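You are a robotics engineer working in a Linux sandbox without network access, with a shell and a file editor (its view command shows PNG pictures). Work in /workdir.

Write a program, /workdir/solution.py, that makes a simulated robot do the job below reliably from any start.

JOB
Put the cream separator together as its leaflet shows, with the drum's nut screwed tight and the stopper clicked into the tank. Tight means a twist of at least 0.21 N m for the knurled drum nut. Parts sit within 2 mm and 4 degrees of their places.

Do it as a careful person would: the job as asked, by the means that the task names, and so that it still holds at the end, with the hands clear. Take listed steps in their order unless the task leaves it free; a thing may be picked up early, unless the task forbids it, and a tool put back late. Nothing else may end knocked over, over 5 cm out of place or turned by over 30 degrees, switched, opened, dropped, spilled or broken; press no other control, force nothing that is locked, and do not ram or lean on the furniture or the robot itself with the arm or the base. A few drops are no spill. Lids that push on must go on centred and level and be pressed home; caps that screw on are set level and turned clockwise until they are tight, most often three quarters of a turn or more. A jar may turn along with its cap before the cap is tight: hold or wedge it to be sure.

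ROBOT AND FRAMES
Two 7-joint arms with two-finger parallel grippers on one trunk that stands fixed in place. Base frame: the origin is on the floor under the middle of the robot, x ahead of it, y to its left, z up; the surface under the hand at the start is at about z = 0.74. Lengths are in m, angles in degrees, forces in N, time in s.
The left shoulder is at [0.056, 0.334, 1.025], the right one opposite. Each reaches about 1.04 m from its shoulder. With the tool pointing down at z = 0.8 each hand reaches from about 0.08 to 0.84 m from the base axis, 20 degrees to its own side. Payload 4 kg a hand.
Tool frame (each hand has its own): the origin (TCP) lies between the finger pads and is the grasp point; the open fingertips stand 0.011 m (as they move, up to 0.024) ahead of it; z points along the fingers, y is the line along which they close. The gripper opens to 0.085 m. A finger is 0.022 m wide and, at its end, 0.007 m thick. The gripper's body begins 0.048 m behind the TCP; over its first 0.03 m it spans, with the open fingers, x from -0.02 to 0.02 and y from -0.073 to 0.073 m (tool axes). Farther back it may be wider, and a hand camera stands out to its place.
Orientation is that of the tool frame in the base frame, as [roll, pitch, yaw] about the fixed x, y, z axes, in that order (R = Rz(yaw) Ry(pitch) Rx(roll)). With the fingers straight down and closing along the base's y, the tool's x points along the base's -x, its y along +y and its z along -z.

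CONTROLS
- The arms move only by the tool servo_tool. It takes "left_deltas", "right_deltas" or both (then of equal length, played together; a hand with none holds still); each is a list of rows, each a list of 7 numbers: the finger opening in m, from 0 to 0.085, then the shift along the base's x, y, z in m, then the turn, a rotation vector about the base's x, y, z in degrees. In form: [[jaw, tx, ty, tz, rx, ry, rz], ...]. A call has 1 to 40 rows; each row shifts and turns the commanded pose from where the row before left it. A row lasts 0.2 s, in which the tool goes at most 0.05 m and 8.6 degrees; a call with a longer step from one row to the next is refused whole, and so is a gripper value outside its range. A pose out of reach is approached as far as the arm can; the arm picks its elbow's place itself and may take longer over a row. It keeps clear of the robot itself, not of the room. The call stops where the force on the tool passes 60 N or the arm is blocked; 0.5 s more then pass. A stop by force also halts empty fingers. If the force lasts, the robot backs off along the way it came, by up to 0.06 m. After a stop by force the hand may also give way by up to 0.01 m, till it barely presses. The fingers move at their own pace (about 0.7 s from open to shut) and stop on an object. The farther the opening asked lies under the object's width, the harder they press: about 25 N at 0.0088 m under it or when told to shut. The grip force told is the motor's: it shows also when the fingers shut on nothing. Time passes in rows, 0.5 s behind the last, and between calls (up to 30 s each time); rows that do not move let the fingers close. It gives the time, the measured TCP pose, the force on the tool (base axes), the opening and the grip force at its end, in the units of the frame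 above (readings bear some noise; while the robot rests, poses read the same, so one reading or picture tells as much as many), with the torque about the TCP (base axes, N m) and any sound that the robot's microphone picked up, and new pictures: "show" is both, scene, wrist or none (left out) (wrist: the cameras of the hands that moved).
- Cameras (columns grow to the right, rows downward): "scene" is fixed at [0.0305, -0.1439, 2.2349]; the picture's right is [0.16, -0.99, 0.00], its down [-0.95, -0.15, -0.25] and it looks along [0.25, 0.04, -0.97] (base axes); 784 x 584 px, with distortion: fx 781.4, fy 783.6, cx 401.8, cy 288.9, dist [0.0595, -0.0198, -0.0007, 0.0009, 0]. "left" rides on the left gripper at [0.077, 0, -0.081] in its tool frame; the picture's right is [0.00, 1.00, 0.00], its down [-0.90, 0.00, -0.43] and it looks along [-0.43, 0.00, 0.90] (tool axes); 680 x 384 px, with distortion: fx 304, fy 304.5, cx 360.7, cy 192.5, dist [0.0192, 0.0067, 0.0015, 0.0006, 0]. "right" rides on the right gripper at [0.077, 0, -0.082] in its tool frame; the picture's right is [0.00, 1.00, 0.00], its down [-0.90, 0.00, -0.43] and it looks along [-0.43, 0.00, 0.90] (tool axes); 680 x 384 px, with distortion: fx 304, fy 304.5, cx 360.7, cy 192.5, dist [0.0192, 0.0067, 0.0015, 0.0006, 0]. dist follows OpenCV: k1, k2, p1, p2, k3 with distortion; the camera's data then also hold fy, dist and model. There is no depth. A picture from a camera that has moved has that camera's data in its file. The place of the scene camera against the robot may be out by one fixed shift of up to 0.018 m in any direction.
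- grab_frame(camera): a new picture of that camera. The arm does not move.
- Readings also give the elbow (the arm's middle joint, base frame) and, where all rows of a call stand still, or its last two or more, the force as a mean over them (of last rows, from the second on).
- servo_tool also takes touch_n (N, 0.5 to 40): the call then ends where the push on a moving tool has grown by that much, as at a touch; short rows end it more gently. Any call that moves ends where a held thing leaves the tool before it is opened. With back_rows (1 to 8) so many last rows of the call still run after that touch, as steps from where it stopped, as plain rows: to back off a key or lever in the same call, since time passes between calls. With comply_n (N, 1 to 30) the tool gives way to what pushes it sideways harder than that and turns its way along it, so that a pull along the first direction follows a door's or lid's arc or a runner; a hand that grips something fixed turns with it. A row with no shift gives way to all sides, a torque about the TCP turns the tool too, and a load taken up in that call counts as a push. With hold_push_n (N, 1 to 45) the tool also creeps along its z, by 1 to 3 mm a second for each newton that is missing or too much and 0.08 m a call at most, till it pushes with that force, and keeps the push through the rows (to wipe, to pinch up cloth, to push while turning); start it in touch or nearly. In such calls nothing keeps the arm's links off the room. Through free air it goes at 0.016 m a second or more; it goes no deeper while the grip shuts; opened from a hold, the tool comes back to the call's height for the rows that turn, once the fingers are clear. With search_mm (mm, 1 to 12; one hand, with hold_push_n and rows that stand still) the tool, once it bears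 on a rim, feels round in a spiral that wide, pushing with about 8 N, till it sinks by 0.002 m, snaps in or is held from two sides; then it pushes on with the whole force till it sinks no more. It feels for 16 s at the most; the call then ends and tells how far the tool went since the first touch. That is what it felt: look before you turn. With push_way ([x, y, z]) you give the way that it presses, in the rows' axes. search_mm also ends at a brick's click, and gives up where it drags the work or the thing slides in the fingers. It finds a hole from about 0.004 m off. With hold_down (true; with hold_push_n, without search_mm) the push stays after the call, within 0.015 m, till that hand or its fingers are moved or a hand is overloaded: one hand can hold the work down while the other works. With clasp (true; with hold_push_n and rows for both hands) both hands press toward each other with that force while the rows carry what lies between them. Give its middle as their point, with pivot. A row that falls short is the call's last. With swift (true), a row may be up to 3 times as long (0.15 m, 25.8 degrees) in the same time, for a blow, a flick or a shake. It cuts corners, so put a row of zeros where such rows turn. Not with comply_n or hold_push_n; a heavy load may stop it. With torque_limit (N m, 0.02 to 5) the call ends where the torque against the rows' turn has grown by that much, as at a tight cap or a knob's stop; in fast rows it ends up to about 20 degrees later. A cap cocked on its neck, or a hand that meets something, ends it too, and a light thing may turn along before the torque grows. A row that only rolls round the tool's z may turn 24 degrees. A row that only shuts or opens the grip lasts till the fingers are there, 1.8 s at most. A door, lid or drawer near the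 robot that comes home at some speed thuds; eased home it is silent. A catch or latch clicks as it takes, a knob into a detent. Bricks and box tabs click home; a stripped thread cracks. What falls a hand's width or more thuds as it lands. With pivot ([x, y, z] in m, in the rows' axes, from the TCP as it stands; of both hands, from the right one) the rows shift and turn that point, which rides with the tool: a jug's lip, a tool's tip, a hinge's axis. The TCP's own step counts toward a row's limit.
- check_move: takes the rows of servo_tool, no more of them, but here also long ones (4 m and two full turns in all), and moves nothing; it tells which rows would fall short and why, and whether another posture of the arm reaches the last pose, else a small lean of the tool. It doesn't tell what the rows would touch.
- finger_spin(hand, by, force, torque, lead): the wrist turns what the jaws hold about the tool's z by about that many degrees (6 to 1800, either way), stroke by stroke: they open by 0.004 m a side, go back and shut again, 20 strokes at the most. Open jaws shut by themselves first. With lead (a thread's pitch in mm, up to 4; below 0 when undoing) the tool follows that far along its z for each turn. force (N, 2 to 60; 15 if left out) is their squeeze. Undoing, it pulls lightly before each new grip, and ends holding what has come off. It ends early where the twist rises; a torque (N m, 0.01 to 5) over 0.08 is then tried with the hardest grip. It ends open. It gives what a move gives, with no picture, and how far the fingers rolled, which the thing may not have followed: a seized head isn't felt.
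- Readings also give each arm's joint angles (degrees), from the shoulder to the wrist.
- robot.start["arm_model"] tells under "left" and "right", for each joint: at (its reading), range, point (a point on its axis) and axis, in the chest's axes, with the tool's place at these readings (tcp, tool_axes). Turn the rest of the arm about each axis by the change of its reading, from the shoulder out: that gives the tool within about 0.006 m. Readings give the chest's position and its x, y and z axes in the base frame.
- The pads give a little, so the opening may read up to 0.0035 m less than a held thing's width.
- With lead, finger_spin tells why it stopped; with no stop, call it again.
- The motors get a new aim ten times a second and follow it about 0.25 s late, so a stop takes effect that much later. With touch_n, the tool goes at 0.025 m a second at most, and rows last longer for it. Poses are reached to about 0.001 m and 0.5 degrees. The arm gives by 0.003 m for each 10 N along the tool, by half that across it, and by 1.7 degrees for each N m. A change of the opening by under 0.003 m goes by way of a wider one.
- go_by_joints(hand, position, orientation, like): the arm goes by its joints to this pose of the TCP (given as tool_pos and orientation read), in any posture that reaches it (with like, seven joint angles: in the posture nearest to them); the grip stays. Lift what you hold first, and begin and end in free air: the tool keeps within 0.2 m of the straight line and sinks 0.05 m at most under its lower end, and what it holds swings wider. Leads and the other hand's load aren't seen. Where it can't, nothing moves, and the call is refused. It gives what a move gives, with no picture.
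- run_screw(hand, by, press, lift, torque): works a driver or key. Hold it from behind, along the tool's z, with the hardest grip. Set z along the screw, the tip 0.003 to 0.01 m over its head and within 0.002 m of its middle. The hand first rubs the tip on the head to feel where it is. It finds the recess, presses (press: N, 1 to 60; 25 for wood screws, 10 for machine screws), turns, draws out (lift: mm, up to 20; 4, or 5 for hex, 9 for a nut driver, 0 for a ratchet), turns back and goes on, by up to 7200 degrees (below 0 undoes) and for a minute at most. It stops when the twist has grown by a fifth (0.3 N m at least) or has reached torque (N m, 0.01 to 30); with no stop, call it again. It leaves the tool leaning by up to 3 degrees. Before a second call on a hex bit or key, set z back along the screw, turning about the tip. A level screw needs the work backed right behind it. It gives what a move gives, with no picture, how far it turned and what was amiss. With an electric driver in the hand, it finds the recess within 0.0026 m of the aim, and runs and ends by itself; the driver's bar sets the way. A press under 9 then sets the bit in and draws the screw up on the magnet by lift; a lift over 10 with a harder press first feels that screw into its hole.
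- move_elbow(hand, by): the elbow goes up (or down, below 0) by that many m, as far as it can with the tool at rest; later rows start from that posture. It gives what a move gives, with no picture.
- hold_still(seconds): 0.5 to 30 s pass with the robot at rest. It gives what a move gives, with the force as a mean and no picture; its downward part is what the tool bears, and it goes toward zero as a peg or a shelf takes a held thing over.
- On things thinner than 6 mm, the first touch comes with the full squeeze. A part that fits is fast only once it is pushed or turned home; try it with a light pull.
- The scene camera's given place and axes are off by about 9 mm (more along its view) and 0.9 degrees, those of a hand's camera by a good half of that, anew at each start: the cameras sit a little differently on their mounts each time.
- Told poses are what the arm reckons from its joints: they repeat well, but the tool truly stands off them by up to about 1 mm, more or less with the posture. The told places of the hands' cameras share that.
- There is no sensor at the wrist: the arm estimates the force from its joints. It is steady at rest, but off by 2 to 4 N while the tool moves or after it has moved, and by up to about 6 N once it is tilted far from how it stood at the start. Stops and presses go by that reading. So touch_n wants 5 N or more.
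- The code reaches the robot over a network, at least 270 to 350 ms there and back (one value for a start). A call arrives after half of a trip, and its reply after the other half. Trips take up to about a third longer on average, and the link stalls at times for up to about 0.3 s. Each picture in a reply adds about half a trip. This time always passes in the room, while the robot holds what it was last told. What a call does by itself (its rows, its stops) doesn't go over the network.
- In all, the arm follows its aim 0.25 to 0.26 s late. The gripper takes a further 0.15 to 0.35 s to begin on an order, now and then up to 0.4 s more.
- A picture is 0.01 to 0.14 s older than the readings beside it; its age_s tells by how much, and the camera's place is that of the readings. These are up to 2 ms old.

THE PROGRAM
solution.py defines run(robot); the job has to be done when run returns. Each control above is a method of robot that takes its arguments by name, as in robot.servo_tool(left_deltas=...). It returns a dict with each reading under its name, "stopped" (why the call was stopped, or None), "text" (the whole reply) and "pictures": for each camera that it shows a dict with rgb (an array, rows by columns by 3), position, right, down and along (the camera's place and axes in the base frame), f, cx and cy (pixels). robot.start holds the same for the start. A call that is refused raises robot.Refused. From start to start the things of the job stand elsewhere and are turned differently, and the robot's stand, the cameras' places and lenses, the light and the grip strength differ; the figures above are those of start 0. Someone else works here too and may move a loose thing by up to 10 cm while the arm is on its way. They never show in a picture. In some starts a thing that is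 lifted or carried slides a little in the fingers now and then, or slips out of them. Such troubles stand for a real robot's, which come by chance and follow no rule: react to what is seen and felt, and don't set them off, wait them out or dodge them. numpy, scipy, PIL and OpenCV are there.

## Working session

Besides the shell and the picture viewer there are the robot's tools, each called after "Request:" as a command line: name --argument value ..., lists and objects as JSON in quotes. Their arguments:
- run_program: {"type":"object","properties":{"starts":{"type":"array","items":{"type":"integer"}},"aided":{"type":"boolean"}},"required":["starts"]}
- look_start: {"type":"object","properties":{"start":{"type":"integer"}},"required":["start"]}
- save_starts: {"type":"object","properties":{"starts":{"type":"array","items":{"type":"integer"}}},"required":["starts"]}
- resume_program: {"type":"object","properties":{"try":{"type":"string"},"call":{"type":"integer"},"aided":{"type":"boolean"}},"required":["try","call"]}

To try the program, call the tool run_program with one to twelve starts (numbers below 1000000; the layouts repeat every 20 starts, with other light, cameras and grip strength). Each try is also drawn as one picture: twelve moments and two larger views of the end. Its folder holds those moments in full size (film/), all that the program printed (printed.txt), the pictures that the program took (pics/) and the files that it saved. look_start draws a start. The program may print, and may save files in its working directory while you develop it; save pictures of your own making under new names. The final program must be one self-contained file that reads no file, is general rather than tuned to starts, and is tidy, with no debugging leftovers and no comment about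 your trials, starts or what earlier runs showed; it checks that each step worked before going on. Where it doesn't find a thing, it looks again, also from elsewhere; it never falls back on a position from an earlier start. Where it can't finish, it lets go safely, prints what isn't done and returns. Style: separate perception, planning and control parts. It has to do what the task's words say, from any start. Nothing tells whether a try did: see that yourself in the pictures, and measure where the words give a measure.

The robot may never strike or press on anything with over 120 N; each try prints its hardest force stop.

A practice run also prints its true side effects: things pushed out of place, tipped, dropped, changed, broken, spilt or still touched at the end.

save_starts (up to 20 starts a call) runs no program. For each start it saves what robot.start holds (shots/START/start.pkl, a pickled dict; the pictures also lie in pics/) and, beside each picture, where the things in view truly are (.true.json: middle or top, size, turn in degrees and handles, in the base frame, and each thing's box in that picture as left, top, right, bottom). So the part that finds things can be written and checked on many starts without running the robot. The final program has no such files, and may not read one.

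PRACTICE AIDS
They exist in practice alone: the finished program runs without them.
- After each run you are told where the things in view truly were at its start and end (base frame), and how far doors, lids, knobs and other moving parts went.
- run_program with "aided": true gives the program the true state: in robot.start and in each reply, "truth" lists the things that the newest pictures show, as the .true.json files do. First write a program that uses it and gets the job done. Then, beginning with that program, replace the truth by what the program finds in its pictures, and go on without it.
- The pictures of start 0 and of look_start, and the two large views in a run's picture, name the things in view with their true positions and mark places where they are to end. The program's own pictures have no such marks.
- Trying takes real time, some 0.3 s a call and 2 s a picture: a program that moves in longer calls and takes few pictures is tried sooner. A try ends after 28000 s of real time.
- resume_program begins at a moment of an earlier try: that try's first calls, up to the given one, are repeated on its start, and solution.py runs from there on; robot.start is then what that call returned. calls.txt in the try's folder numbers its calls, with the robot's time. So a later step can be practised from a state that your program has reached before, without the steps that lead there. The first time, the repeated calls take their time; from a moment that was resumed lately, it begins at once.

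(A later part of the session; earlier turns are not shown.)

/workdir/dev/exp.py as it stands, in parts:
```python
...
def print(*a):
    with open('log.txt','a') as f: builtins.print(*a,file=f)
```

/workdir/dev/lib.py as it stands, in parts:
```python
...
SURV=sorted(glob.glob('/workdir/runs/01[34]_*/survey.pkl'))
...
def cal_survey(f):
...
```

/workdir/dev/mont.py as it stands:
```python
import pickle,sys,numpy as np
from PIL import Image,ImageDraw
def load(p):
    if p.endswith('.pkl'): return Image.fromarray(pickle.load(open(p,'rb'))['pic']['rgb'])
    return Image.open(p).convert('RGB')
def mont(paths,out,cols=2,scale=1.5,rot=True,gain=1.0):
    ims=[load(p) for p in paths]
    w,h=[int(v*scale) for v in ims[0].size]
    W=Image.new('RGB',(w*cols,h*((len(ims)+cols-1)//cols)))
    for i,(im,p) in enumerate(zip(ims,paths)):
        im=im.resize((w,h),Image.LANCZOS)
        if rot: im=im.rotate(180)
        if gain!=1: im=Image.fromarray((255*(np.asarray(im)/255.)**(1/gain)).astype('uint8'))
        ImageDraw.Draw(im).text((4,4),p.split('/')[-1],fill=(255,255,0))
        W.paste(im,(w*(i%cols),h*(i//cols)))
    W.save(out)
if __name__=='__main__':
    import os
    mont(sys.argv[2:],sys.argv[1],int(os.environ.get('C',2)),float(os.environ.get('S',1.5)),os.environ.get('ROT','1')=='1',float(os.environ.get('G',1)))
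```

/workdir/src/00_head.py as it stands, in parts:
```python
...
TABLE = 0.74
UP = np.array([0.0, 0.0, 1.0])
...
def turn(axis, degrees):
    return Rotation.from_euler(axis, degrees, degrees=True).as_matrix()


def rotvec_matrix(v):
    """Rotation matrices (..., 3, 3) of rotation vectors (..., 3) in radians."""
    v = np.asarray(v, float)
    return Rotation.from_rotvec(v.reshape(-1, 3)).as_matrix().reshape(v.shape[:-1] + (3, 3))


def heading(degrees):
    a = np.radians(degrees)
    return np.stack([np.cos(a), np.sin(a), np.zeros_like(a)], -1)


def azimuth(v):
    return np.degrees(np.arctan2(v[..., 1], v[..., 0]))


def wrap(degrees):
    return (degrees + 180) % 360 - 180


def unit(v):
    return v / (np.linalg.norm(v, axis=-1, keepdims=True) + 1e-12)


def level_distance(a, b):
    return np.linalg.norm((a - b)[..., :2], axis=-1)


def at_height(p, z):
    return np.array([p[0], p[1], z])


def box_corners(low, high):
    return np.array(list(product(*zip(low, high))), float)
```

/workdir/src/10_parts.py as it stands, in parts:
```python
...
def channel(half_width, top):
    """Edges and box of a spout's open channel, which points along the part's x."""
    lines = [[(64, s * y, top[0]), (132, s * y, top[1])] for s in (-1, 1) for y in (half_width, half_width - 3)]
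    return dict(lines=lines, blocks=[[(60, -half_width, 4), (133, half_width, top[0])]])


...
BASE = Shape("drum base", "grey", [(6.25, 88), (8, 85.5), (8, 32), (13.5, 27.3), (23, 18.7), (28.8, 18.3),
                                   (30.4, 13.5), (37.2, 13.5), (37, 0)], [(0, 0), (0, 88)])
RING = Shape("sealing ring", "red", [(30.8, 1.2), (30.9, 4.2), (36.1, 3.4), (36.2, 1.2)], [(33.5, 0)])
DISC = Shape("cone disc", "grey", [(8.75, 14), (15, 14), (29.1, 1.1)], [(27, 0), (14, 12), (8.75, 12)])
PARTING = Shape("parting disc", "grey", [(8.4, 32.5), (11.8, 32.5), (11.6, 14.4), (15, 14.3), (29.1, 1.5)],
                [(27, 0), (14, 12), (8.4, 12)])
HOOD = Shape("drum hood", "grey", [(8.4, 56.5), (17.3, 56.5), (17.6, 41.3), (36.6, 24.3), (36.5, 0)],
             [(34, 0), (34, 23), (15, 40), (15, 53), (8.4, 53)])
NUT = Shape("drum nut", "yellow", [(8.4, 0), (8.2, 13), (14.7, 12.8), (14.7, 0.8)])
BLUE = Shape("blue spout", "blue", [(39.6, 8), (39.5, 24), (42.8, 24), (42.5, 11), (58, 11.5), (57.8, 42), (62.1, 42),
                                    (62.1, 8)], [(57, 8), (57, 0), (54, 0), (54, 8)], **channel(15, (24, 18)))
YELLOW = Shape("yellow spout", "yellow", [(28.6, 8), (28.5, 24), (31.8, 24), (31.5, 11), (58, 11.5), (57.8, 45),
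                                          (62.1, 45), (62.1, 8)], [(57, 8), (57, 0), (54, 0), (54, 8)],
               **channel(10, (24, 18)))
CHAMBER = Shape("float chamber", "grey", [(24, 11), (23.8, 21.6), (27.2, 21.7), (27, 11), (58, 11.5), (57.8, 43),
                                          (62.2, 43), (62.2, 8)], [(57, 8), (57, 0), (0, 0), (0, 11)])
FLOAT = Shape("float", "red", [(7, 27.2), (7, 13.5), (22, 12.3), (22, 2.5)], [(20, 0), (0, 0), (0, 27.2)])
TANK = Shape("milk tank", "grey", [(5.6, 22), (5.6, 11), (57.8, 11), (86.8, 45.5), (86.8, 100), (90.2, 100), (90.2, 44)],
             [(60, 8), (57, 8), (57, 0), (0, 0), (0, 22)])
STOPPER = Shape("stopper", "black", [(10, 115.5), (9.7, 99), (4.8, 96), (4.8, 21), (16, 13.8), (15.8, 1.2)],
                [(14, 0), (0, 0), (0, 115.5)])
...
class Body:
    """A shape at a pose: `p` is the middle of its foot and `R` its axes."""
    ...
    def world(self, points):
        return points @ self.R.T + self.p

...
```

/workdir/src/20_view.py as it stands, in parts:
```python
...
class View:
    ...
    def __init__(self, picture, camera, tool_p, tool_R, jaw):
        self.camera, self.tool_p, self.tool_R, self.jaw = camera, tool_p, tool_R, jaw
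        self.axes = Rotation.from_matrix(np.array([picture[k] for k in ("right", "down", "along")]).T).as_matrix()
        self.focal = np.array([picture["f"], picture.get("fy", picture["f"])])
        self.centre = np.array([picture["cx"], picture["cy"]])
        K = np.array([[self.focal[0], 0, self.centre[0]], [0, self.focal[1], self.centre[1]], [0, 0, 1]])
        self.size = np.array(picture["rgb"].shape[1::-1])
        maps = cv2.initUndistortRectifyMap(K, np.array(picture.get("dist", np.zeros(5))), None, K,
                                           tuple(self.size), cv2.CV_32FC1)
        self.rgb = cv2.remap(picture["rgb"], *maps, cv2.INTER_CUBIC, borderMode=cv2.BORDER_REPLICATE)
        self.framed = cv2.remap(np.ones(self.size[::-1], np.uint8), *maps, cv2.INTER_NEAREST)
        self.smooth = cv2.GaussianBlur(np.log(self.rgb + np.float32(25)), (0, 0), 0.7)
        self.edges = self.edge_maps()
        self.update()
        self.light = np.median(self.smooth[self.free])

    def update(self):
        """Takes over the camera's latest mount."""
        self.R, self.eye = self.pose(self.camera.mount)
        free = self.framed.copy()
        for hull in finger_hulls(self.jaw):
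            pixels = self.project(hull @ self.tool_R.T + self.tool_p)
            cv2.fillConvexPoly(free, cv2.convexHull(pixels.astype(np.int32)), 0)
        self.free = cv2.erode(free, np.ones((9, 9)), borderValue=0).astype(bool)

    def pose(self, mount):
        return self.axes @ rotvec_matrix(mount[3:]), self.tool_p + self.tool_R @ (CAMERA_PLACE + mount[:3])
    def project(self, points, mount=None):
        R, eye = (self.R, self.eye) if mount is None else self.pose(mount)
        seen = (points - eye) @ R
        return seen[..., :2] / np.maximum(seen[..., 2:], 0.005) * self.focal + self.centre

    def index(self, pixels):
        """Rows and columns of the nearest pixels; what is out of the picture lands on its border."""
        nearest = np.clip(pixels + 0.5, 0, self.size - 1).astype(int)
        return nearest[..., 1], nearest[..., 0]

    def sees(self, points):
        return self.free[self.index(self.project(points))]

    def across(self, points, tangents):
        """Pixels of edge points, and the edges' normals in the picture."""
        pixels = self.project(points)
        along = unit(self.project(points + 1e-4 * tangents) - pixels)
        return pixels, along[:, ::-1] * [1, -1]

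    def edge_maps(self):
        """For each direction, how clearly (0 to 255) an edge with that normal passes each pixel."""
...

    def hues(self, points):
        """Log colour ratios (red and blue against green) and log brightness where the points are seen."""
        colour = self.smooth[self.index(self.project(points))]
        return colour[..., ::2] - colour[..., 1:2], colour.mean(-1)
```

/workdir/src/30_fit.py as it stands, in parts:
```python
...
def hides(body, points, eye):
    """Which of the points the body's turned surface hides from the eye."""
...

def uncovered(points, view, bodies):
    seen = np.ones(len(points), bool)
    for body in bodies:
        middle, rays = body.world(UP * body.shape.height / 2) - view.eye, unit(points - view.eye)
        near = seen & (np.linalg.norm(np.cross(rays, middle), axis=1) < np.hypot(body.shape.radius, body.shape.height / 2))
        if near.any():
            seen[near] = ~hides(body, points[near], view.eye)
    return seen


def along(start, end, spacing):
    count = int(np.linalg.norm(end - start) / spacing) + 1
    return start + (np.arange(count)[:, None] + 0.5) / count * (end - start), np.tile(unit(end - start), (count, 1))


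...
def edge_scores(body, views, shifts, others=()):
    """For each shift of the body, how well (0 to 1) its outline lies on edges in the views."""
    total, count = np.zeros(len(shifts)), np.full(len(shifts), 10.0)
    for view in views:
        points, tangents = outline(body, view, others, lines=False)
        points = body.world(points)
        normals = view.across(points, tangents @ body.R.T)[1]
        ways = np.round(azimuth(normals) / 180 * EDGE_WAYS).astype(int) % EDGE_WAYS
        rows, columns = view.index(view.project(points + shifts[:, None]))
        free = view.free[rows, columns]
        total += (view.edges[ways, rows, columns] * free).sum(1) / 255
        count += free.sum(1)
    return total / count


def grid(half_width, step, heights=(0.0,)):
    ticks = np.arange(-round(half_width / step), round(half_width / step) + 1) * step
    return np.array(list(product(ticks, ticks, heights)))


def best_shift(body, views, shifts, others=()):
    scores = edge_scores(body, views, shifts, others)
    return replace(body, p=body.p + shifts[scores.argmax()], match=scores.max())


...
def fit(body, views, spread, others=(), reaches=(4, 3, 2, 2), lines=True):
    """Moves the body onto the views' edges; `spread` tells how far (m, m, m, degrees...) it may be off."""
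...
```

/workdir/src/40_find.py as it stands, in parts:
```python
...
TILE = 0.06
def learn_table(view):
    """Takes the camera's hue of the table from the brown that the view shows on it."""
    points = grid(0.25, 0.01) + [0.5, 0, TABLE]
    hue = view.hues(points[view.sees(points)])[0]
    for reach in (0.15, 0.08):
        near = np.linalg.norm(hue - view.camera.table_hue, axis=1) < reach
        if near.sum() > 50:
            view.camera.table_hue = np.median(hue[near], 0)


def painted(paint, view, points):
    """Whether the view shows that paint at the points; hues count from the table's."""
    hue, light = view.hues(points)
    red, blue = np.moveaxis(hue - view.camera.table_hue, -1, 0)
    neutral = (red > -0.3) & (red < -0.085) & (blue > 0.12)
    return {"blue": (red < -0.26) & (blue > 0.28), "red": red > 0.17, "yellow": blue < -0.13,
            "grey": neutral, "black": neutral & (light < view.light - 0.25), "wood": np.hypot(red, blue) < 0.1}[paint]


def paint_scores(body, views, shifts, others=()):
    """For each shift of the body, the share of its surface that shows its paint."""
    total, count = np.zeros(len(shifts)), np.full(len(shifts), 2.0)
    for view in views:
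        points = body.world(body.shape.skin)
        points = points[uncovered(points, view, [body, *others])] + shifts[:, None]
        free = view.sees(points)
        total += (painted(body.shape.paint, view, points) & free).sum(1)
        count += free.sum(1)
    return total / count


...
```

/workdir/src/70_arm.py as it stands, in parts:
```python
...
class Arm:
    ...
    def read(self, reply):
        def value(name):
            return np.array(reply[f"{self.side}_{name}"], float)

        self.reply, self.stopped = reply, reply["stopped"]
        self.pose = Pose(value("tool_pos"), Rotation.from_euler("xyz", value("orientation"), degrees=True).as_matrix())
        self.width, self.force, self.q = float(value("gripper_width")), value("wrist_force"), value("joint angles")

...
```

View /workdir/v/m.png

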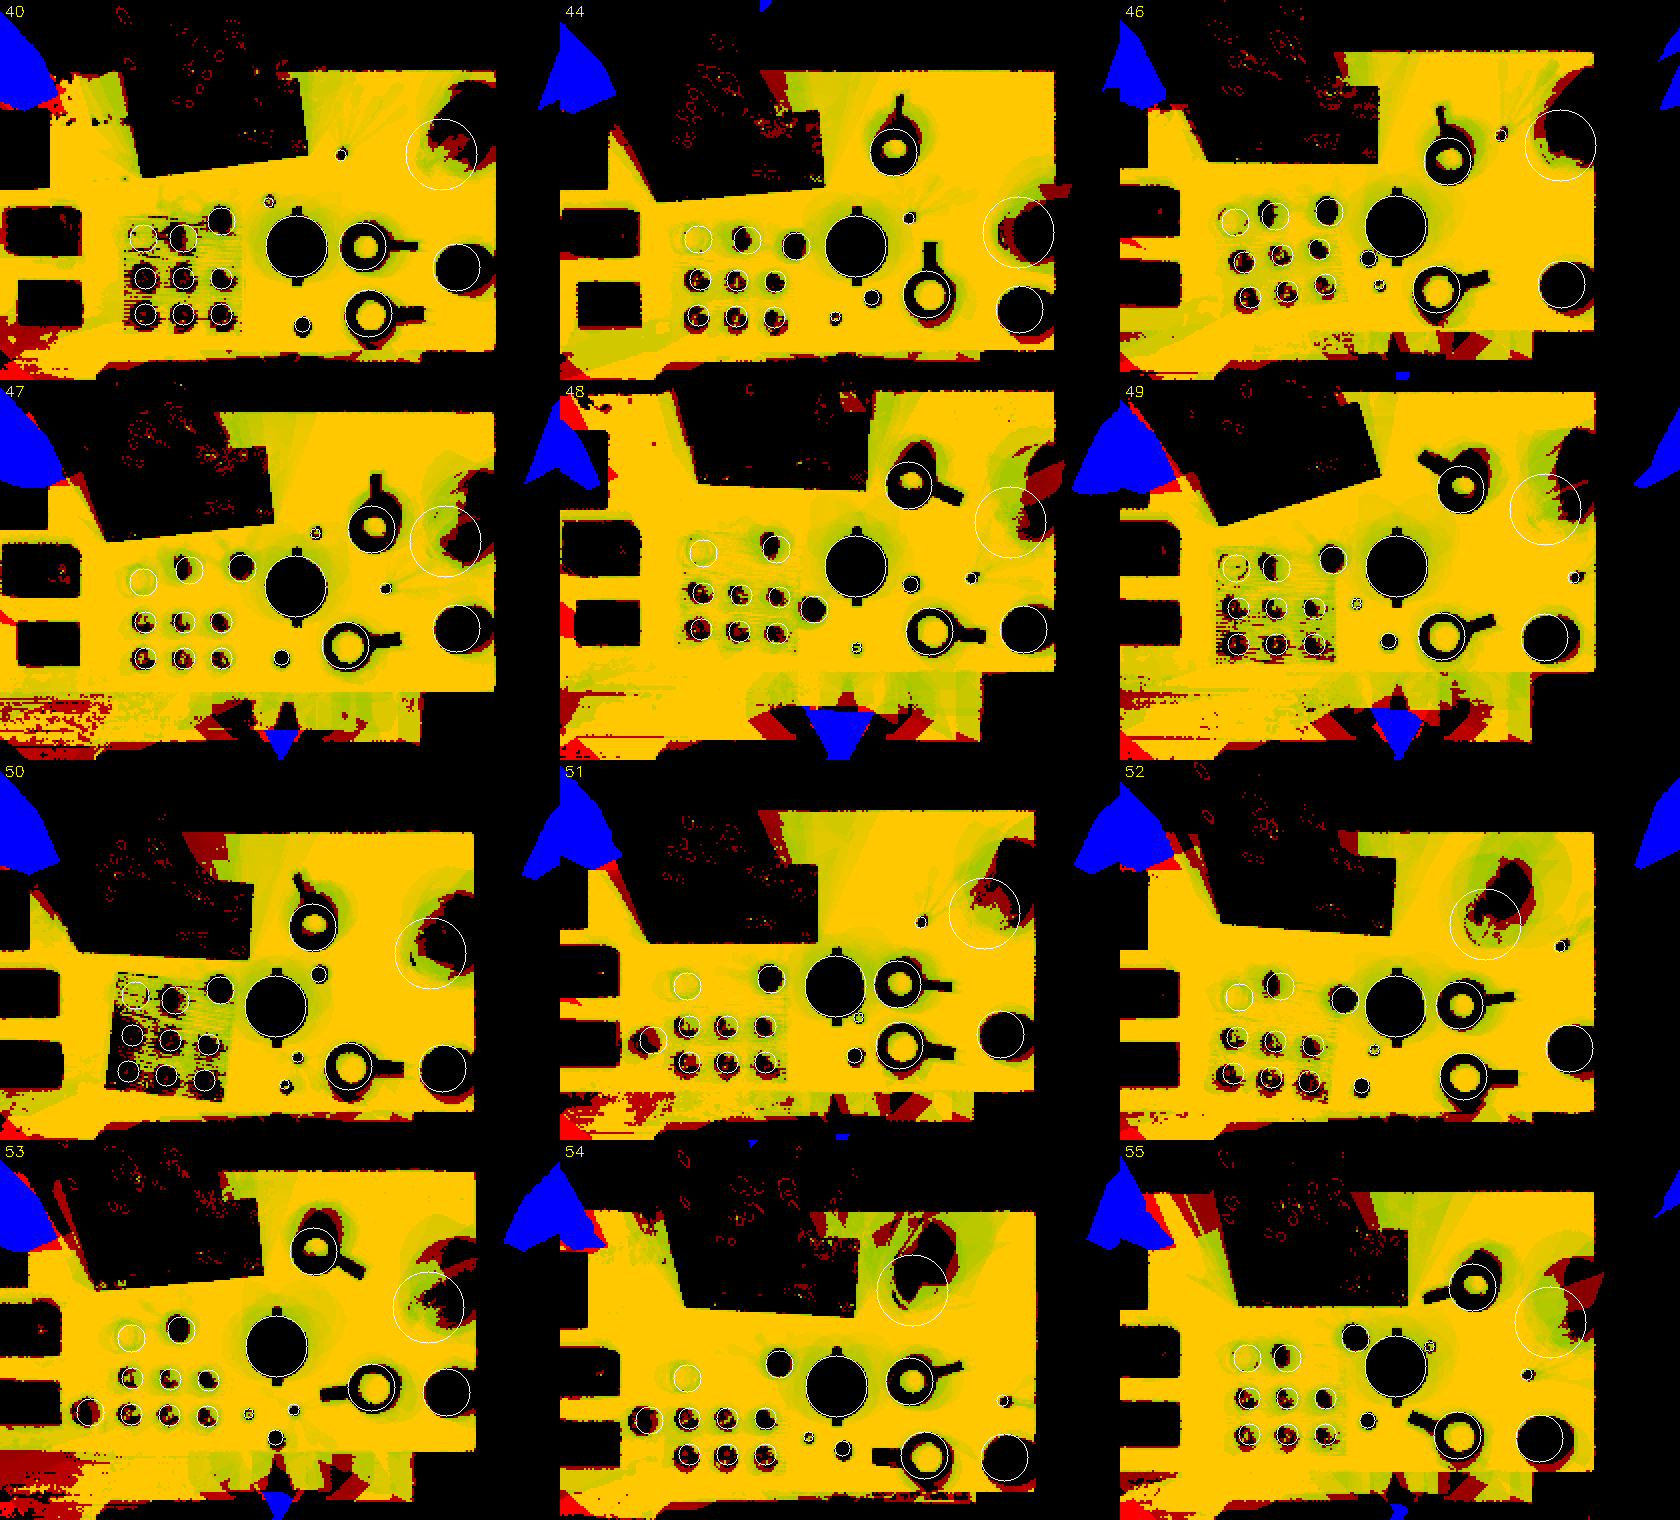

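```bash
cd /workdir; cat > src/42_scan.py <<'E'


class Room:
    """The bare table, the walls at its back and right, and the leaflet, as the views show them."""
    CELL = 0.005
    LEAFLET_WIDTH, LEAFLET_HEIGHT, LEAFLET_DEPTH, LEAFLET_SLOPE = 0.42, 0.27, 0.2, 60

    def __init__(self, views):
        cells = grid(0.65, self.CELL) + [0.65, 0, TABLE]
        count = round(np.sqrt(len(cells)))
        votes = sum((view.sees(cells) & painted("wood", view, cells)).astype(int) for view in views)
        self.corner, self.map = cells[0], (votes > 1).reshape(count, count)
        x, y = cells[::count, 0], cells[:count, 1]
        self.right = y[np.argmax(self.map[(x > 0.42) & (x < 0.9)].mean(0) > 0.15)]
        self.back = x[::-1][np.argmax(self.map[::-1, (y > self.right) & (y < self.right + 0.3)].mean(1) > 0.15)]
        self.leaflet_p, self.leaflet_R = self.find_leaflet()

    def bare(self, points):
        index = np.clip(np.round((points - self.corner) / self.CELL).astype(int), 0, len(self.map) - 1)
        return self.map[index[..., 0], index[..., 1]]

    def find_leaflet(self):
        """The middle and axes of its foot: a covered strip with bare table before it and at its ends."""
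        half = self.LEAFLET_WIDTH / 2
        inside = np.array(list(product((0.008, 0.05, 0.1), np.linspace(0.008 - half, half - 0.008, 15), [0])))
        outside = np.array([*product([-0.008], np.linspace(-half, half, 30), [0]),
                            *product((0.0, 0.01, 0.02, 0.03), (-half - 0.02, half + 0.02), [0])])
        feet = grid(0.25, self.CELL) + [self.back - 0.27, 0.15, TABLE]
        turns = [turn("z", yaw) for yaw in range(-30, 31, 3)]
        scores = np.array([self.bare(feet[:, None] + outside @ R.T).mean(1) - self.bare(feet[:, None] + inside @ R.T).mean(1)
                           for R in turns])
        which, where = np.unravel_index(scores.argmax(), scores.shape)
        return feet[where], turns[which]

    def gap(self, points):
        """How far the points are from the walls and the leaflet."""
        deep, aside, high = np.moveaxis((points - self.leaflet_p) @ self.leaflet_R, -1, 0)
        slope = np.radians(self.LEAFLET_SLOPE)
        out = np.array([high * np.cos(slope) - deep * np.sin(slope), deep - self.LEAFLET_DEPTH,
                        np.abs(aside) - self.LEAFLET_WIDTH / 2, high - self.LEAFLET_HEIGHT])
        leaflet = np.hypot(np.maximum(out[[0, 1, 3]].max(0), 0), np.maximum(out[2], 0)) + np.minimum(out.max(0), 0)
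        return np.minimum(leaflet, np.minimum(points[..., 1] - self.right, self.back - points[..., 0]))

    def tiles(self, centre=(0.6, 0), half_width=0.6):
        """Middles of the squares around the centre where a part may stand."""
        tiles = grid(half_width, TILE) + at_height(centre, TABLE)
        return tiles[(self.gap(tiles) > -TILE / 2) & (tiles[:, 0] > 0.22) & (tiles[:, 1] < 0.62)]


BOARD, RAILS, PEGS = TABLE + 0.0095, TABLE + 0.0195, TABLE + 0.0245
RESTS = {BASE: (BOARD, TABLE), HOOD: (BOARD, TABLE), RING: (RAILS,), DISC: (PEGS,), PARTING: (PEGS,)}
GOOD_MATCH = 0.45


def nearest_views(views, points, count=6):
    """The views that show the points best."""
    shares = [view.sees(points).mean() for view in views]
    ranked = sorted((np.linalg.norm(view.eye - points.mean(0)) / share, i)
                    for i, (view, share) in enumerate(zip(views, shares)) if share > 0)
    return [views[i] for _, i in ranked[:count]]


def scan(shape, views, tiles, heights, others):
    """Places in the tiles where the views show the shape's paint and edges, the likeliest first."""
    found = []
    for tile in tiles:
        near = nearest_views(views, tile + grid(TILE / 2, TILE / 2, (shape.height,)), 5)
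        shifts = grid(TILE / 2, 0.005)
        for other in others:
            apart = max(shape.radius, other.shape.radius) + 0.5 * min(shape.radius, other.shape.radius)
            shifts = shifts[level_distance(tile + shifts, other.p) > apart]
        if near and len(shifts):
            shifts = shifts[paint_scores(Body(shape, at_height(tile, np.mean(heights))), near, shifts, others) > 0.55]
        if near and len(shifts):
            shifts = (shifts[:, None] + grid(0.0017, 0.0017, heights - np.mean(heights))).reshape(-1, 3)
            found.append(best_shift(Body(shape, at_height(tile, np.mean(heights))), near, shifts, others))
    found.sort(key=lambda body: -body.match)
    return [body for i, body in enumerate(found) if all(level_distance(body.p, b.p) > shape.radius for b in found[:i])]


def aim_channel(spout, views, others):
    """Turns a spout to where the views show its channel."""
    floor = np.array(list(product(np.linspace(0.075, 0.125, 6), (-0.005, 0.005), [0.012])))
    yaws = np.arange(0, 360, 2.0)
    points = np.array([spout.p + floor @ (turn("z", yaw) @ spout.R).T for yaw in yaws]).reshape(-1, 3)
    hits, count = np.zeros(len(points)), np.full(len(points), 0.5)
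    for view in views:
        seen = view.sees(points) & uncovered(points, view, [spout, *others])
        hits, count = hits + (seen & painted(spout.shape.paint, view, points)), count + seen
    for other in others:
        hits[level_distance(points, other.p) < other.shape.radius] = 0
    scores = hits.reshape(len(yaws), -1).sum(1) / count.reshape(len(yaws), -1).sum(1)
    scores = sum(np.roll(scores, k) for k in range(-2, 3))
    return replace(spout, R=turn("z", yaws[scores.argmax()]) @ spout.R)


def settle(body, views, others):
    """The body fitted closely; one that fits badly may lean on the board's edge."""
    views = nearest_views(views, body.world(body.shape.skin))
    if body.shape.lines.size:
        body = aim_channel(body, views, others)
    best = fit(body, views, (0.004, 0.004, 0, 0, 0, 4 * bool(body.shape.lines.size)), others)
    if body.shape in (BASE, HOOD) and len(views) > 1:
        middle = at_height(body.p, (TABLE + BOARD) / 2)
        leaning = [best_shift(Body(body.shape, middle, rotvec_matrix(np.radians(9) * heading(way))), views,
                              grid(0.014, 0.002), others) for way in np.arange(0, 360, 30.0)]
        leaning = fit(max(leaning, key=lambda b: b.match), views, (0.004, 0.004, 0.003, 4, 4, 0), others)
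        if leaning.tilt > 2.5 and leaning.match > best.match:
            return leaning
    return best


def find(shape, views, tiles, others, heights=None, count=1):
    """Up to `count` bodies of that shape in the tiles."""
    rough = scan(shape, views, tiles, np.array(heights or RESTS.get(shape, [TABLE])), others)
    found = [settle(body, views, others) for body in rough[:count + 3] if body.match > 0.25]
    if shape is PARTING:
        found = [body for body in found if body.match > 0.85 * settle(Body(DISC, body.p), views, others).match]
    return sorted((body for body in found if body.match > GOOD_MATCH), key=lambda body: -body.match)[:count]
E
cat > dev/t11.py <<'E'
exec(open('/workdir/dev/lib.py').read())
GOOD_MATCH=0
res={}
for f in SURV[int(sys.argv[1])::int(sys.argv[2])]:
    d,views,B,H=cal_survey(f);o=[];t0=time.time()
    room=Room(views);tiles=room.tiles();found=[H]
    o.append(f"R{room.right:.3f} B{room.back:.3f} L{room.leaflet_p[:2]*1000}{azimuth(room.leaflet_R[:,0]):.0f} {len(tiles)} {time.time()-t0:.0f}s")
    for sh in (TANK,BLUE,YELLOW,CHAMBER,RING,FLOAT,NUT,STOPPER,HOOD,BASE,PARTING,DISC):
        n=5 if sh is DISC else 1
        C=find(sh,views,tiles,found,count=n+1)
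        tr=[b for b in B if b.shape is sh]
        found+=C[:n]
        errs=[min([level_distance(c.world(UP*sh.height/2),b.p)+abs(c.p[2]-b.p[2])*(b.ttilt<1) for b in tr],default=0)*1000 for c in C[:n]]
        x=''
        if C and tr and sh in(BLUE,YELLOW): x=f' y{wrap(C[0].yaw-tr[0].yaw):.1f}'
        if C and tr and (C[0].tilt>1 or tr[0].ttilt>1): x=f' t{C[0].tilt:.1f}/{tr[0].ttilt}'
        o.append(f"{sh.name[-4:]} {min([c.match for c in C[:n]],default=0):.2f}/{C[n].match if len(C)>n else 0:.2f} e{max(errs,default=99):.1f}{x}|")
    print(f[-13:-11],*o,round(time.time()-t0),flush=True)
    pickle.dump([(b.shape.name,b.p,b.R) for b in found],open(f'v/found{f[-13:-11]}.pkl','wb'))
E
export OMP_NUM_THREADS=1 OPENBLAS_NUM_THREADS=1; (python dev/t11.py 0 2 > v/a.txt 2>&1 & python dev/t11.py 1 2 > v/b.txt 2>&1; wait); cat v/a.txt v/b.txt
```

```text
Still running in the background as job /tmp/bash_jobs.1000/cc62d04e217f (pid 3822).
```

```bash
cd /workdir; sleep 120; cat v/a.txt v/b.txt; ls runs/010_start0/film | head -20
```

```text
21 R-0.340 B1.010 L[785. 130.]12 224 1s tank 0.63/0.40 e0.5| pout 0.88/0.00 e0.9 y1.0| pout 0.82/0.42 e0.6 y0.2| mber 0.84/0.36 e0.9| ring 0.80/0.00 e1.4| loat 0.83/0.00 e0.8|  nut 0.84/0.55 e0.3| pper 0.89/0.23 e1.6| hood 0.81/0.55 e1.5| base 0.78/0.42 e1.2| disc 0.80/0.00 e1.7| disc 0.82/0.50 e2.3| 60
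23 R-0.480 B1.060 L[760. 240.]12 272 1s tank 0.77/0.30 e0.3| pout 0.75/0.32 e0.6 y-0.6| pout 0.75/0.42 e0.9 y0.3| mber 0.77/0.36 e1.3| ring 0.77/0.00 e2.5| loat 0.75/0.00 e0.5|  nut 0.75/0.51 e1.3| pper 0.84/0.39 e0.8| hood 0.77/0.52 e1.2| base 0.76/0.42 e1.2| disc 0.76/0.00 e1.6| disc 0.80/0.47 e1.7| 105
40 R-0.535 B0.925 L[685. 135.]9 226 1s tank 0.75/0.31 e0.7| pout 0.79/0.00 e0.4 y1.0| pout 0.77/0.43 e0.9 y0.3| mber 0.71/0.37 e1.4| ring 0.79/0.00 e3.0| loat 0.79/0.00 e0.4|  nut 0.76/0.49 e1.3| pper 0.75/0.39 e0.9| hood 0.75/0.54 e2.1| base 0.71/0.44 e2.1| disc 0.78/0.00 e1.6| disc 0.78/0.50 e2.4| 85
46 R-0.480 B0.975 L[690. 265.]0 235 1s tank 0.80/0.27 e0.6| pout 0.85/0.00 e0.9 y0.5| pout 0.79/0.50 e1.0 y-0.7| mber 0.77/0.42 e0.9| ring 0.82/0.00 e1.2| loat 0.73/0.00 e0.9|  nut 0.83/0.52 e0.6| pper 0.84/0.29 e0.6| hood 0.79/0.56 e1.9| base 0.76/0.48 e1.2| disc 0.78/0.00 e0.8| disc 0.83/0.50 e2.0| 89
48 R-0.530 B1.075 L[830. 140.]-3 288 1s tank 0.82/0.31 e0.3| pout 0.83/0.00 e0.4 y-0.5| pout 0.85/0.41 e0.4 y1.0| mber 0.76/0.38 e0.3| ring 0.81/0.00 e1.0| loat 0.80/0.00 e0.3|  nut 0.85/0.58 e0.7| pper 0.84/0.48 e0.6| hood 0.80/0.53 e1.3| base 0.72/0.42 e0.4 t7.8/8| disc 0.76/0.00 e1.5| disc 0.79/0.51 e1.1| 97
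50 R-0.480 B0.920 L[610. 300.]-3 213 1s tank 0.85/0.00 e1.0| pout 0.83/0.00 e1.4 y0.6| pout 0.81/0.41 e1.1 y0.7| mber 0.78/0.00 e1.7| ring 0.77/0.00 e1.9| loat 0.79/0.00 e0.6|  nut 0.73/0.47 e1.2| pper 0.83/0.00 e0.6| hood 0.74/0.52 e1.4| base 0.73/0.45 e1.1| disc 0.70/0.00 e1.7| disc 0.74/0.43 e1.7| 69
52 R-0.480 B0.920 L[675. 230.]-3 212 1s tank 0.80/0.29 e0.6| pout 0.74/0.00 e1.2 y0.8| pout 0.79/0.47 e0.8 y-0.6| mber 0.70/0.37 e0.7| ring 0.82/0.00 e1.1| loat 0.78/0.00 e1.1|  nut 0.83/0.51 e1.1| pper 0.75/0.43 e0.4| hood 0.82/0.51 e1.3| base 0.75/0.44 e0.1 t13.0/13| disc 0.76/0.00 e1.8| disc 0.83/0.41 e1.9| 67
54 R-0.485 B0.920 L[670. 170.]-3 213 1s tank 0.73/0.30 e1.3| pout 0.71/0.00 e1.6 y-1.5| pout 0.72/0.45 e1.5 y0.7| mber 0.70/0.36 e1.7| ring 0.80/0.00 e1.6| loat 0.69/0.00 e0.6|  nut 0.76/0.50 e0.5| pper 0.78/0.00 e1.4| hood 0.72/0.53 e1.7| base 0.72/0.46 e1.0| disc 0.73/0.00 e1.2| disc 0.75/0.42 e1.6| 73
22 R-0.580 B0.970 L[645. 200.]0 261 1s tank 0.86/0.35 e0.1| pout 0.83/0.00 e0.5 y-0.6| pout 0.83/0.41 e0.4 y0.5| mber 0.80/0.38 e0.3| ring 0.78/0.00 e2.5| loat 0.82/0.00 e0.7|  nut 0.77/0.54 e0.2| pper 0.76/0.42 e0.4| hood 0.76/0.46 e2.2| base 0.66/0.45 e0.7| disc 0.80/0.00 e1.9| disc 0.82/0.46 e2.2| 110
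25 R-0.480 B1.020 L[725. 155.]3 252 1s tank 0.83/0.32 e1.4| pout 0.81/0.00 e1.1 y0.3| pout 0.84/0.48 e0.8 y0.3| mber 0.82/0.36 e1.7| ring 0.78/0.00 e1.4| loat 0.80/0.00 e0.9|  nut 0.82/0.55 e0.8| pper 0.86/0.45 e0.2| hood 0.80/0.49 e0.8| base 0.78/0.44 e0.5| disc 0.78/0.00 e0.9| disc 0.81/0.48 e1.1| 93
44 R-0.530 B0.925 L[615. 250.]6 225 1s tank 0.80/0.37 e1.3| pout 0.79/0.33 e0.8 y-0.2| pout 0.82/0.45 e0.9 y-1.2| mber 0.74/0.38 e0.8| ring 0.79/0.00 e1.4| loat 0.75/0.00 e0.5|  nut 0.81/0.50 e0.8| pper 0.85/0.00 e0.7| hood 0.72/0.55 e1.0| base 0.78/0.45 e1.7| disc 0.76/0.00 e1.4| disc 0.79/0.48 e1.3| 93
47 R-0.530 B1.020 L[715. 220.]6 267 1s tank 0.81/0.37 e1.2| pout 0.81/0.00 e1.3 y-0.6| pout 0.80/0.46 e0.8 y-0.3| mber 0.74/0.36 e1.0| ring 0.78/0.00 e1.1| loat 0.78/0.00 e0.7|  nut 0.81/0.47 e0.6| pper 0.79/0.30 e0.9| hood 0.79/0.55 e1.6| base 0.79/0.45 e1.5| disc 0.78/0.00 e1.1| disc 0.79/0.58 e1.2| 97
49 R-0.485 B1.070 L[795. 250.]18 271 1s tank 0.81/0.38 e1.6| pout 0.83/0.36 e1.1 y-0.1| pout 0.80/0.46 e1.3 y0.6| mber 0.77/0.33 e1.7| ring 0.80/0.00 e1.4| loat 0.77/0.00 e1.0|  nut 0.83/0.55 e0.6| pper 0.83/0.38 e1.5| hood 0.76/0.54 e1.1| base 0.77/0.46 e0.8| disc 0.79/0.00 e1.1| disc 0.82/0.47 e1.4| 90
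51 R-0.485 B0.975 L[635. 265.]0 235 1s tank 0.75/0.00 e0.3| pout 0.80/0.00 e0.8 y1.0| pout 0.78/0.46 e0.6 y1.0| mber 0.78/0.38 e0.1| ring 0.79/0.00 e1.4| loat 0.72/0.00 e0.5|  nut 0.75/0.49 e0.3| pper 0.81/0.33 e0.5| hood 0.72/0.52 e1.4 t7.5/7| base 0.73/0.42 e1.5| disc 0.75/0.00 e1.2| disc 0.72/0.68 e1.5| 73
53 R-0.485 B1.025 L[740. 255.]6 252 1s tank 0.81/0.35 e1.4| pout 0.77/0.00 e1.2 y0.2| pout 0.78/0.47 e0.7 y0.6| mber 0.73/0.39 e1.0| ring 0.81/0.00 e2.2| loat 0.65/0.00 e1.1|  nut 0.72/0.55 e0.2| pper 0.72/0.39 e0.5| hood 0.81/0.57 e1.0| base 0.77/0.47 e1.4| disc 0.76/0.00 e1.6| disc 0.81/0.52 e1.8| 77
55 R-0.480 B0.970 L[680. 185.]0 229 1s tank 0.86/0.33 e0.6| pout 0.84/0.00 e0.9 y-0.7| pout 0.85/0.44 e0.6 y-1.2| mber 0.85/0.27 e0.6| ring 0.83/0.00 e0.8| loat 0.76/0.00 e0.3|  nut 0.84/0.49 e0.2| pper 0.85/0.48 e0.4| hood 0.81/0.51 e0.8| base 0.78/0.45 e0.6 t8.5/9| disc 0.78/0.00 e1.0| disc 0.85/0.45 e0.8| 77
00_234s.png
01_249s.png
02_298s.png
03_332s.png
04_366s.png
05_400s.png
06_465s.png
07_492s.png
08_518s.png
09_547s.png
10_609s.png
11_627s.png
```

```bash
cd /workdir; export OMP_NUM_THREADS=1 OPENBLAS_NUM_THREADS=1; python -m cProfile -s tottime dev/t11.py 11 100 2>&1 | head -24 | cut -c1-200; python dev/mont.py v/m.png runs/010_start0/film/09_547s.png runs/010_start0/film/07_492s.png
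```

```text
51 R-0.485 B0.975 L[635. 265.]0 235 1s tank 0.75/0.00 e0.3| pout 0.80/0.00 e0.8 y1.0| pout 0.78/0.46 e0.6 y1.0| mber 0.78/0.38 e0.1| ring 0.79/0.00 e1.4| loat 0.72/0.00 e0.5|  nut 0.75/0.49 e0.3| pper
         21502609 function calls (21487913 primitive calls) in 89.680 seconds

   Ordered by: internal time

   ncalls  tottime  percall  cumtime  percall filename:lineno(function)
   100540   27.461    0.000   27.461    0.000 20_view.py:60(project)
      796   15.182    0.019   54.650    0.069 30_fit.py:58(edge_scores)
    82295    5.880    0.000    5.881    0.000 _methods.py:98(_clip)
   829902    5.376    0.000    5.376    0.000 {method 'reduce' of 'numpy.ufunc' objects}
    21528    3.864    0.000    6.764    0.000 30_fit.py:6(hides)
    12267    2.636    0.000    6.674    0.001 20_view.py:104(hues)
   137435    2.306    0.000    7.829    0.000 numeric.py:1556(cross)
    17111    2.084    0.000   20.730    0.001 30_fit.py:25(uncovered)
   849174    2.029    0.000    3.187    0.000 numeric.py:1420(normalize_axis_tuple)
   429746    1.898    0.000    3.820    0.000 _linalg.py:2623(norm)
    12265    1.482    0.000    8.405    0.001 40_find.py:19(painted)
   424571    1.380    0.000    5.204    0.000 numeric.py:1482(moveaxis)
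   393074    1.337    0.000    1.337    0.000 {method 'astype' of 'numpy.ndarray' objects}
    81040    1.259    0.000    8.477    0.000 20_view.py:65(index)
     2676    0.993    0.000   24.742    0.009 40_find.py:28(paint_scores)
     4864    0.908    0.000   12.703    0.003 30_fit.py:40(outline)
   183720    0.784    0.000    2.461    0.000 00_head.py:44(unit)
   170394    0.693    0.000    0.693    0.000 10_parts.py:81(world)
```

View /workdir/v/m.png

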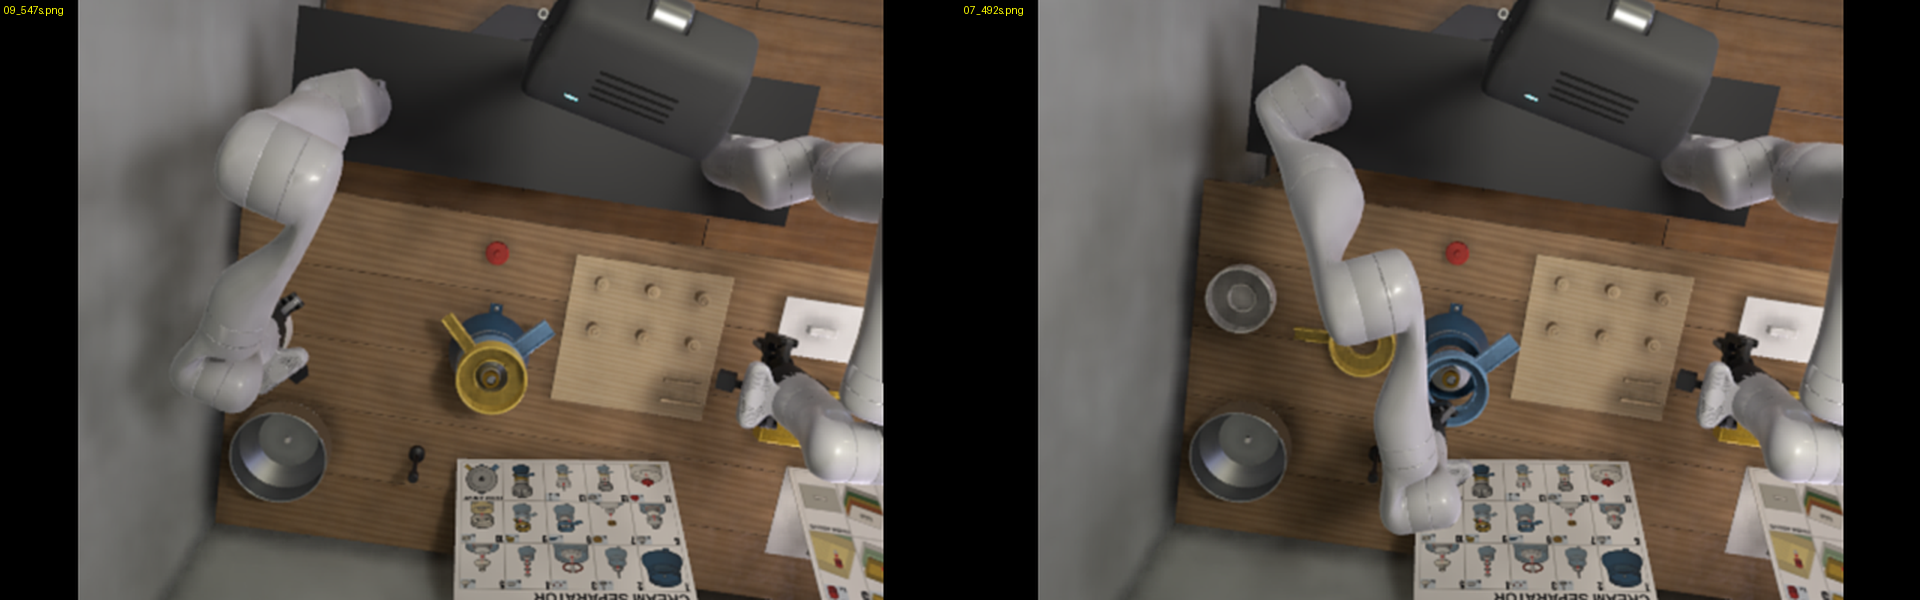

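```bash
cd /workdir; python - <<'E'
s=open('src/20_view.py').read()
a=s.index('    def index(self, pixels):');b=s.index('    def across(')
s=s[:a]+'''    def spots(self, points, shifts=None):
        """Flat indices of the points' pixels, a row for each shift; what is out of the picture lands on its border."""
        seen = np.float32((points - self.eye) @ self.R)
        x, y, z = seen.T if shifts is None else np.float32(shifts @ self.R).T[:, :, None] + seen.T[:, None]
        z = np.maximum(z, 0.005)
        column, row = (np.clip(a / z * float(f) + float(c + 0.5), 0, int(n - 1)).astype(np.int32)
                       for a, f, c, n in zip((x, y), self.focal, self.centre, self.size))
        return row * int(self.size[0]) + column

    def sees(self, points):
        return self.free.take(self.spots(points))

'''+s[b:]
a=s.index('    def hues(self, points):')
s=s[:a]+'''    def paints(self):
        """Masks of the pixels that show each paint; hues count from the table's."""
        red, blue = np.moveaxis(self.hue - self.camera.table_hue, -1, 0)
        light = self.smooth.mean(-1)
        neutral = (red > -0.3) & (red < -0.085) & (blue > 0.12)
        masks = {"blue": (red < -0.26) & (blue > 0.28), "red": red > 0.17, "yellow": blue < -0.13, "grey": neutral,
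                 "black": neutral & (light < np.median(light[self.free]) - 0.25), "wood": np.hypot(red, blue) < 0.1}
        return {name: mask & self.free for name, mask in masks.items()}

    def shows(self, paint, points):
        return self.paint[paint].take(self.spots(points))
'''
s=s.replace('''        self.edges = self.edge_maps()
        self.update()
        self.light = np.median(self.smooth[self.free])
''','''        self.hue = self.smooth[..., ::2] - self.smooth[..., 1:2]
        self.edges = self.edge_maps()
        self.update()
''')
s=s.replace('''"""Takes over the camera's latest mount."""''','''"""Takes over what is known of the camera by now."""''')
s=s.replace('''borderValue=0).astype(bool)
''','''borderValue=0).astype(bool)
        self.paint = self.paints()
''')
open('src/20_view.py','w').write(s)

s=open('src/30_fit.py').read()
a=s.index('def uncovered');b=s.index('def along')
s=s[:a]+'''def uncovered(points, view, bodies):
    """Which of the points none of the bodies hides."""
    middles = np.array([body.p + body.R[:, 2] * body.shape.height / 2 for body in bodies]) - view.eye
    sizes = np.array([body.shape.radius ** 2 + body.shape.height ** 2 / 4 for body in bodies])
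    crossed = (middles ** 2).sum(1) - (unit(points - view.eye) @ middles.T) ** 2 < sizes
    seen = np.ones(len(points), bool)
    for i in np.flatnonzero(crossed.any(0)):
        near = seen & crossed[:, i]
        seen[near] = ~hides(bodies[i], points[near], view.eye)
    return seen


'''+s[b:]
s=s.replace('''        rows, columns = view.index(view.project(points + shifts[:, None]))
        free = view.free[rows, columns]
        total += (view.edges[ways, rows, columns] * free).sum(1) / 255
''','''        spots = view.spots(points, shifts)
        free = view.free.take(spots)
        total += (view.edges.take(spots + ways * view.free.size) * free).sum(1) / 255
''')
open('src/30_fit.py','w').write(s)

s=open('src/40_find.py').read()
s=s.replace('''    hue = view.hues(points[view.sees(points)])[0]
''','''    hue = view.hue.reshape(-1, 2)[view.spots(points[view.sees(points)])]
''').replace('''            view.camera.table_hue = np.median(hue[near], 0)
''','''            view.camera.table_hue = np.median(hue[near], 0)
    view.update()
''')
a=s.index('def painted');b=s.index('def paint_scores')
s=s[:a]+s[b:]
s=s.replace('''        points = points[uncovered(points, view, [body, *others])] + shifts[:, None]
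        free = view.sees(points)
        total += (painted(body.shape.paint, view, points) & free).sum(1)
        count += free.sum(1)
''','''        spots = view.spots(points[uncovered(points, view, [body, *others])], shifts)
        total += view.paint[body.shape.paint].take(spots).sum(1)
        count += view.free.take(spots).sum(1)
''')
open('src/40_find.py','w').write(s)

s=open('src/42_scan.py').read()
s=s.replace('(view.sees(cells) & painted("wood", view, cells)).astype(int)','view.shows("wood", cells).astype(int)')
s=s.replace('painted(spout.shape.paint, view, points)','view.shows(spout.shape.paint, points)')
a=s.index('def scan');b=s.index('    found.sort(key=lambda body: -body.match)')
s=s[:a]+'''def scan(shape, views, tiles, heights, others):
    """Places in the tiles where the views show the shape's paint and edges, the likeliest first."""
    found, middle = [], np.mean(heights)
    for tile in tiles:
        body, shifts = Body(shape, at_height(tile, middle)), grid(TILE / 2, 0.005)
        apart = [max(shape.radius, o.shape.radius) + 0.5 * min(shape.radius, o.shape.radius) for o in others]
        shifts = shifts[(level_distance(tile + shifts[:, None], np.array([o.p for o in others])) > apart).all(1)]
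        around = tile + grid(TILE / 2 + shape.radius, 0.004, (middle - TABLE + shape.skin[:, 2].mean(),))
        near = nearest_views(views, tile + grid(TILE / 2, TILE / 2, (shape.height,)), 5)
        if len(shifts) and sum(view.shows(shape.paint, around).sum() > 15 for view in near) > len(near) / 2:
            shifts = shifts[paint_scores(body, near, shifts, others) > 0.55]
            if len(shifts):
                shifts = (shifts[:, None] + grid(0.0017, 0.0017, heights - middle)).reshape(-1, 3)
                found.append(best_shift(body, near, shifts, others))
'''+s[b:]
open('src/42_scan.py','w').write(s)
s=open('src/00_head.py').read()
s=s.replace('''    return np.array(list(product(*zip(low, high))), float)
''','''    return np.array(list(product(*zip(low, high))), float)


def grid(half_width, step, heights=(0.0,)):
    ticks = np.arange(-round(half_width / step), round(half_width / step) + 1) * step
    return np.stack(np.meshgrid(ticks, ticks, heights, indexing="ij"), -1).reshape(-1, 3)
''')
open('src/00_head.py','w').write(s)
s=open('src/30_fit.py').read()
a=s.index('def grid(');b=s.index('def best_shift')
s=s[:a]+s[b:]
open('src/30_fit.py','w').write(s)
E
export OMP_NUM_THREADS=1 OPENBLAS_NUM_THREADS=1; python -m cProfile -s cumtime dev/t11.py 11 100 2>&1 | head -24 | cut -c1-400
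```

```text
51 R-0.485 B0.975 L[635. 265.]0 235 1s tank 0.75/0.00 e0.3| pout 0.80/0.00 e0.8 y1.0| pout 0.78/0.46 e0.6 y1.0| mber 0.78/0.38 e0.1| ring 0.79/0.00 e1.4| loat 0.72/0.00 e0.5|  nut 0.75/0.49 e0.3| pper 0.81/0.33 e0.5| hood 0.72/0.52 e1.4 t7.5/7| base 0.73/0.42 e1.5| disc 0.75/0.00 e1.2| disc 0.72/0.68 e1.5| 31
         8157727 function calls (8143027 primitive calls) in 32.209 seconds

   Ordered by: cumulative time

   ncalls  tottime  percall  cumtime  percall filename:lineno(function)
    390/1    0.006    0.000   32.217   32.217 {built-in method builtins.exec}
        1    0.001    0.001   32.216   32.216 t11.py:1(<module>)
       12    0.000    0.000   29.993    2.499 42_scan.py:113(find)
       12    0.178    0.015   25.234    2.103 42_scan.py:63(scan)
      794    0.008    0.000   19.240    0.024 30_fit.py:75(best_shift)
      794    0.857    0.001   19.210    0.024 30_fit.py:60(edge_scores)
    75254    9.228    0.000   13.379    0.000 20_view.py:66(spots)
     4857    0.775    0.000    7.212    0.001 30_fit.py:42(outline)
    11343    0.754    0.000    6.043    0.001 30_fit.py:25(uncovered)
    14476    2.705    0.000    4.810    0.000 30_fit.py:6(hides)
       49    0.002    0.000    4.759    0.097 42_scan.py:97(settle)
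   225762    2.632    0.000    4.151    0.000 20_view.py:71(<genexpr>)
     1430    0.087    0.000    3.400    0.002 40_find.py:20(paint_scores)
   355659    2.830    0.000    2.830    0.000 {method 'reduce' of 'numpy.ufunc' objects}
       59    0.007    0.000    2.656    0.045 30_fit.py:117(fit)
     2869    0.048    0.000    2.461    0.001 42_scan.py:55(nearest_views)
      232    0.033    0.000    2.297    0.010 30_fit.py:93(sight)
   154924    0.092    0.000    2.178    0.000 {method 'sum' of 'numpy.ndarray' objects}
```

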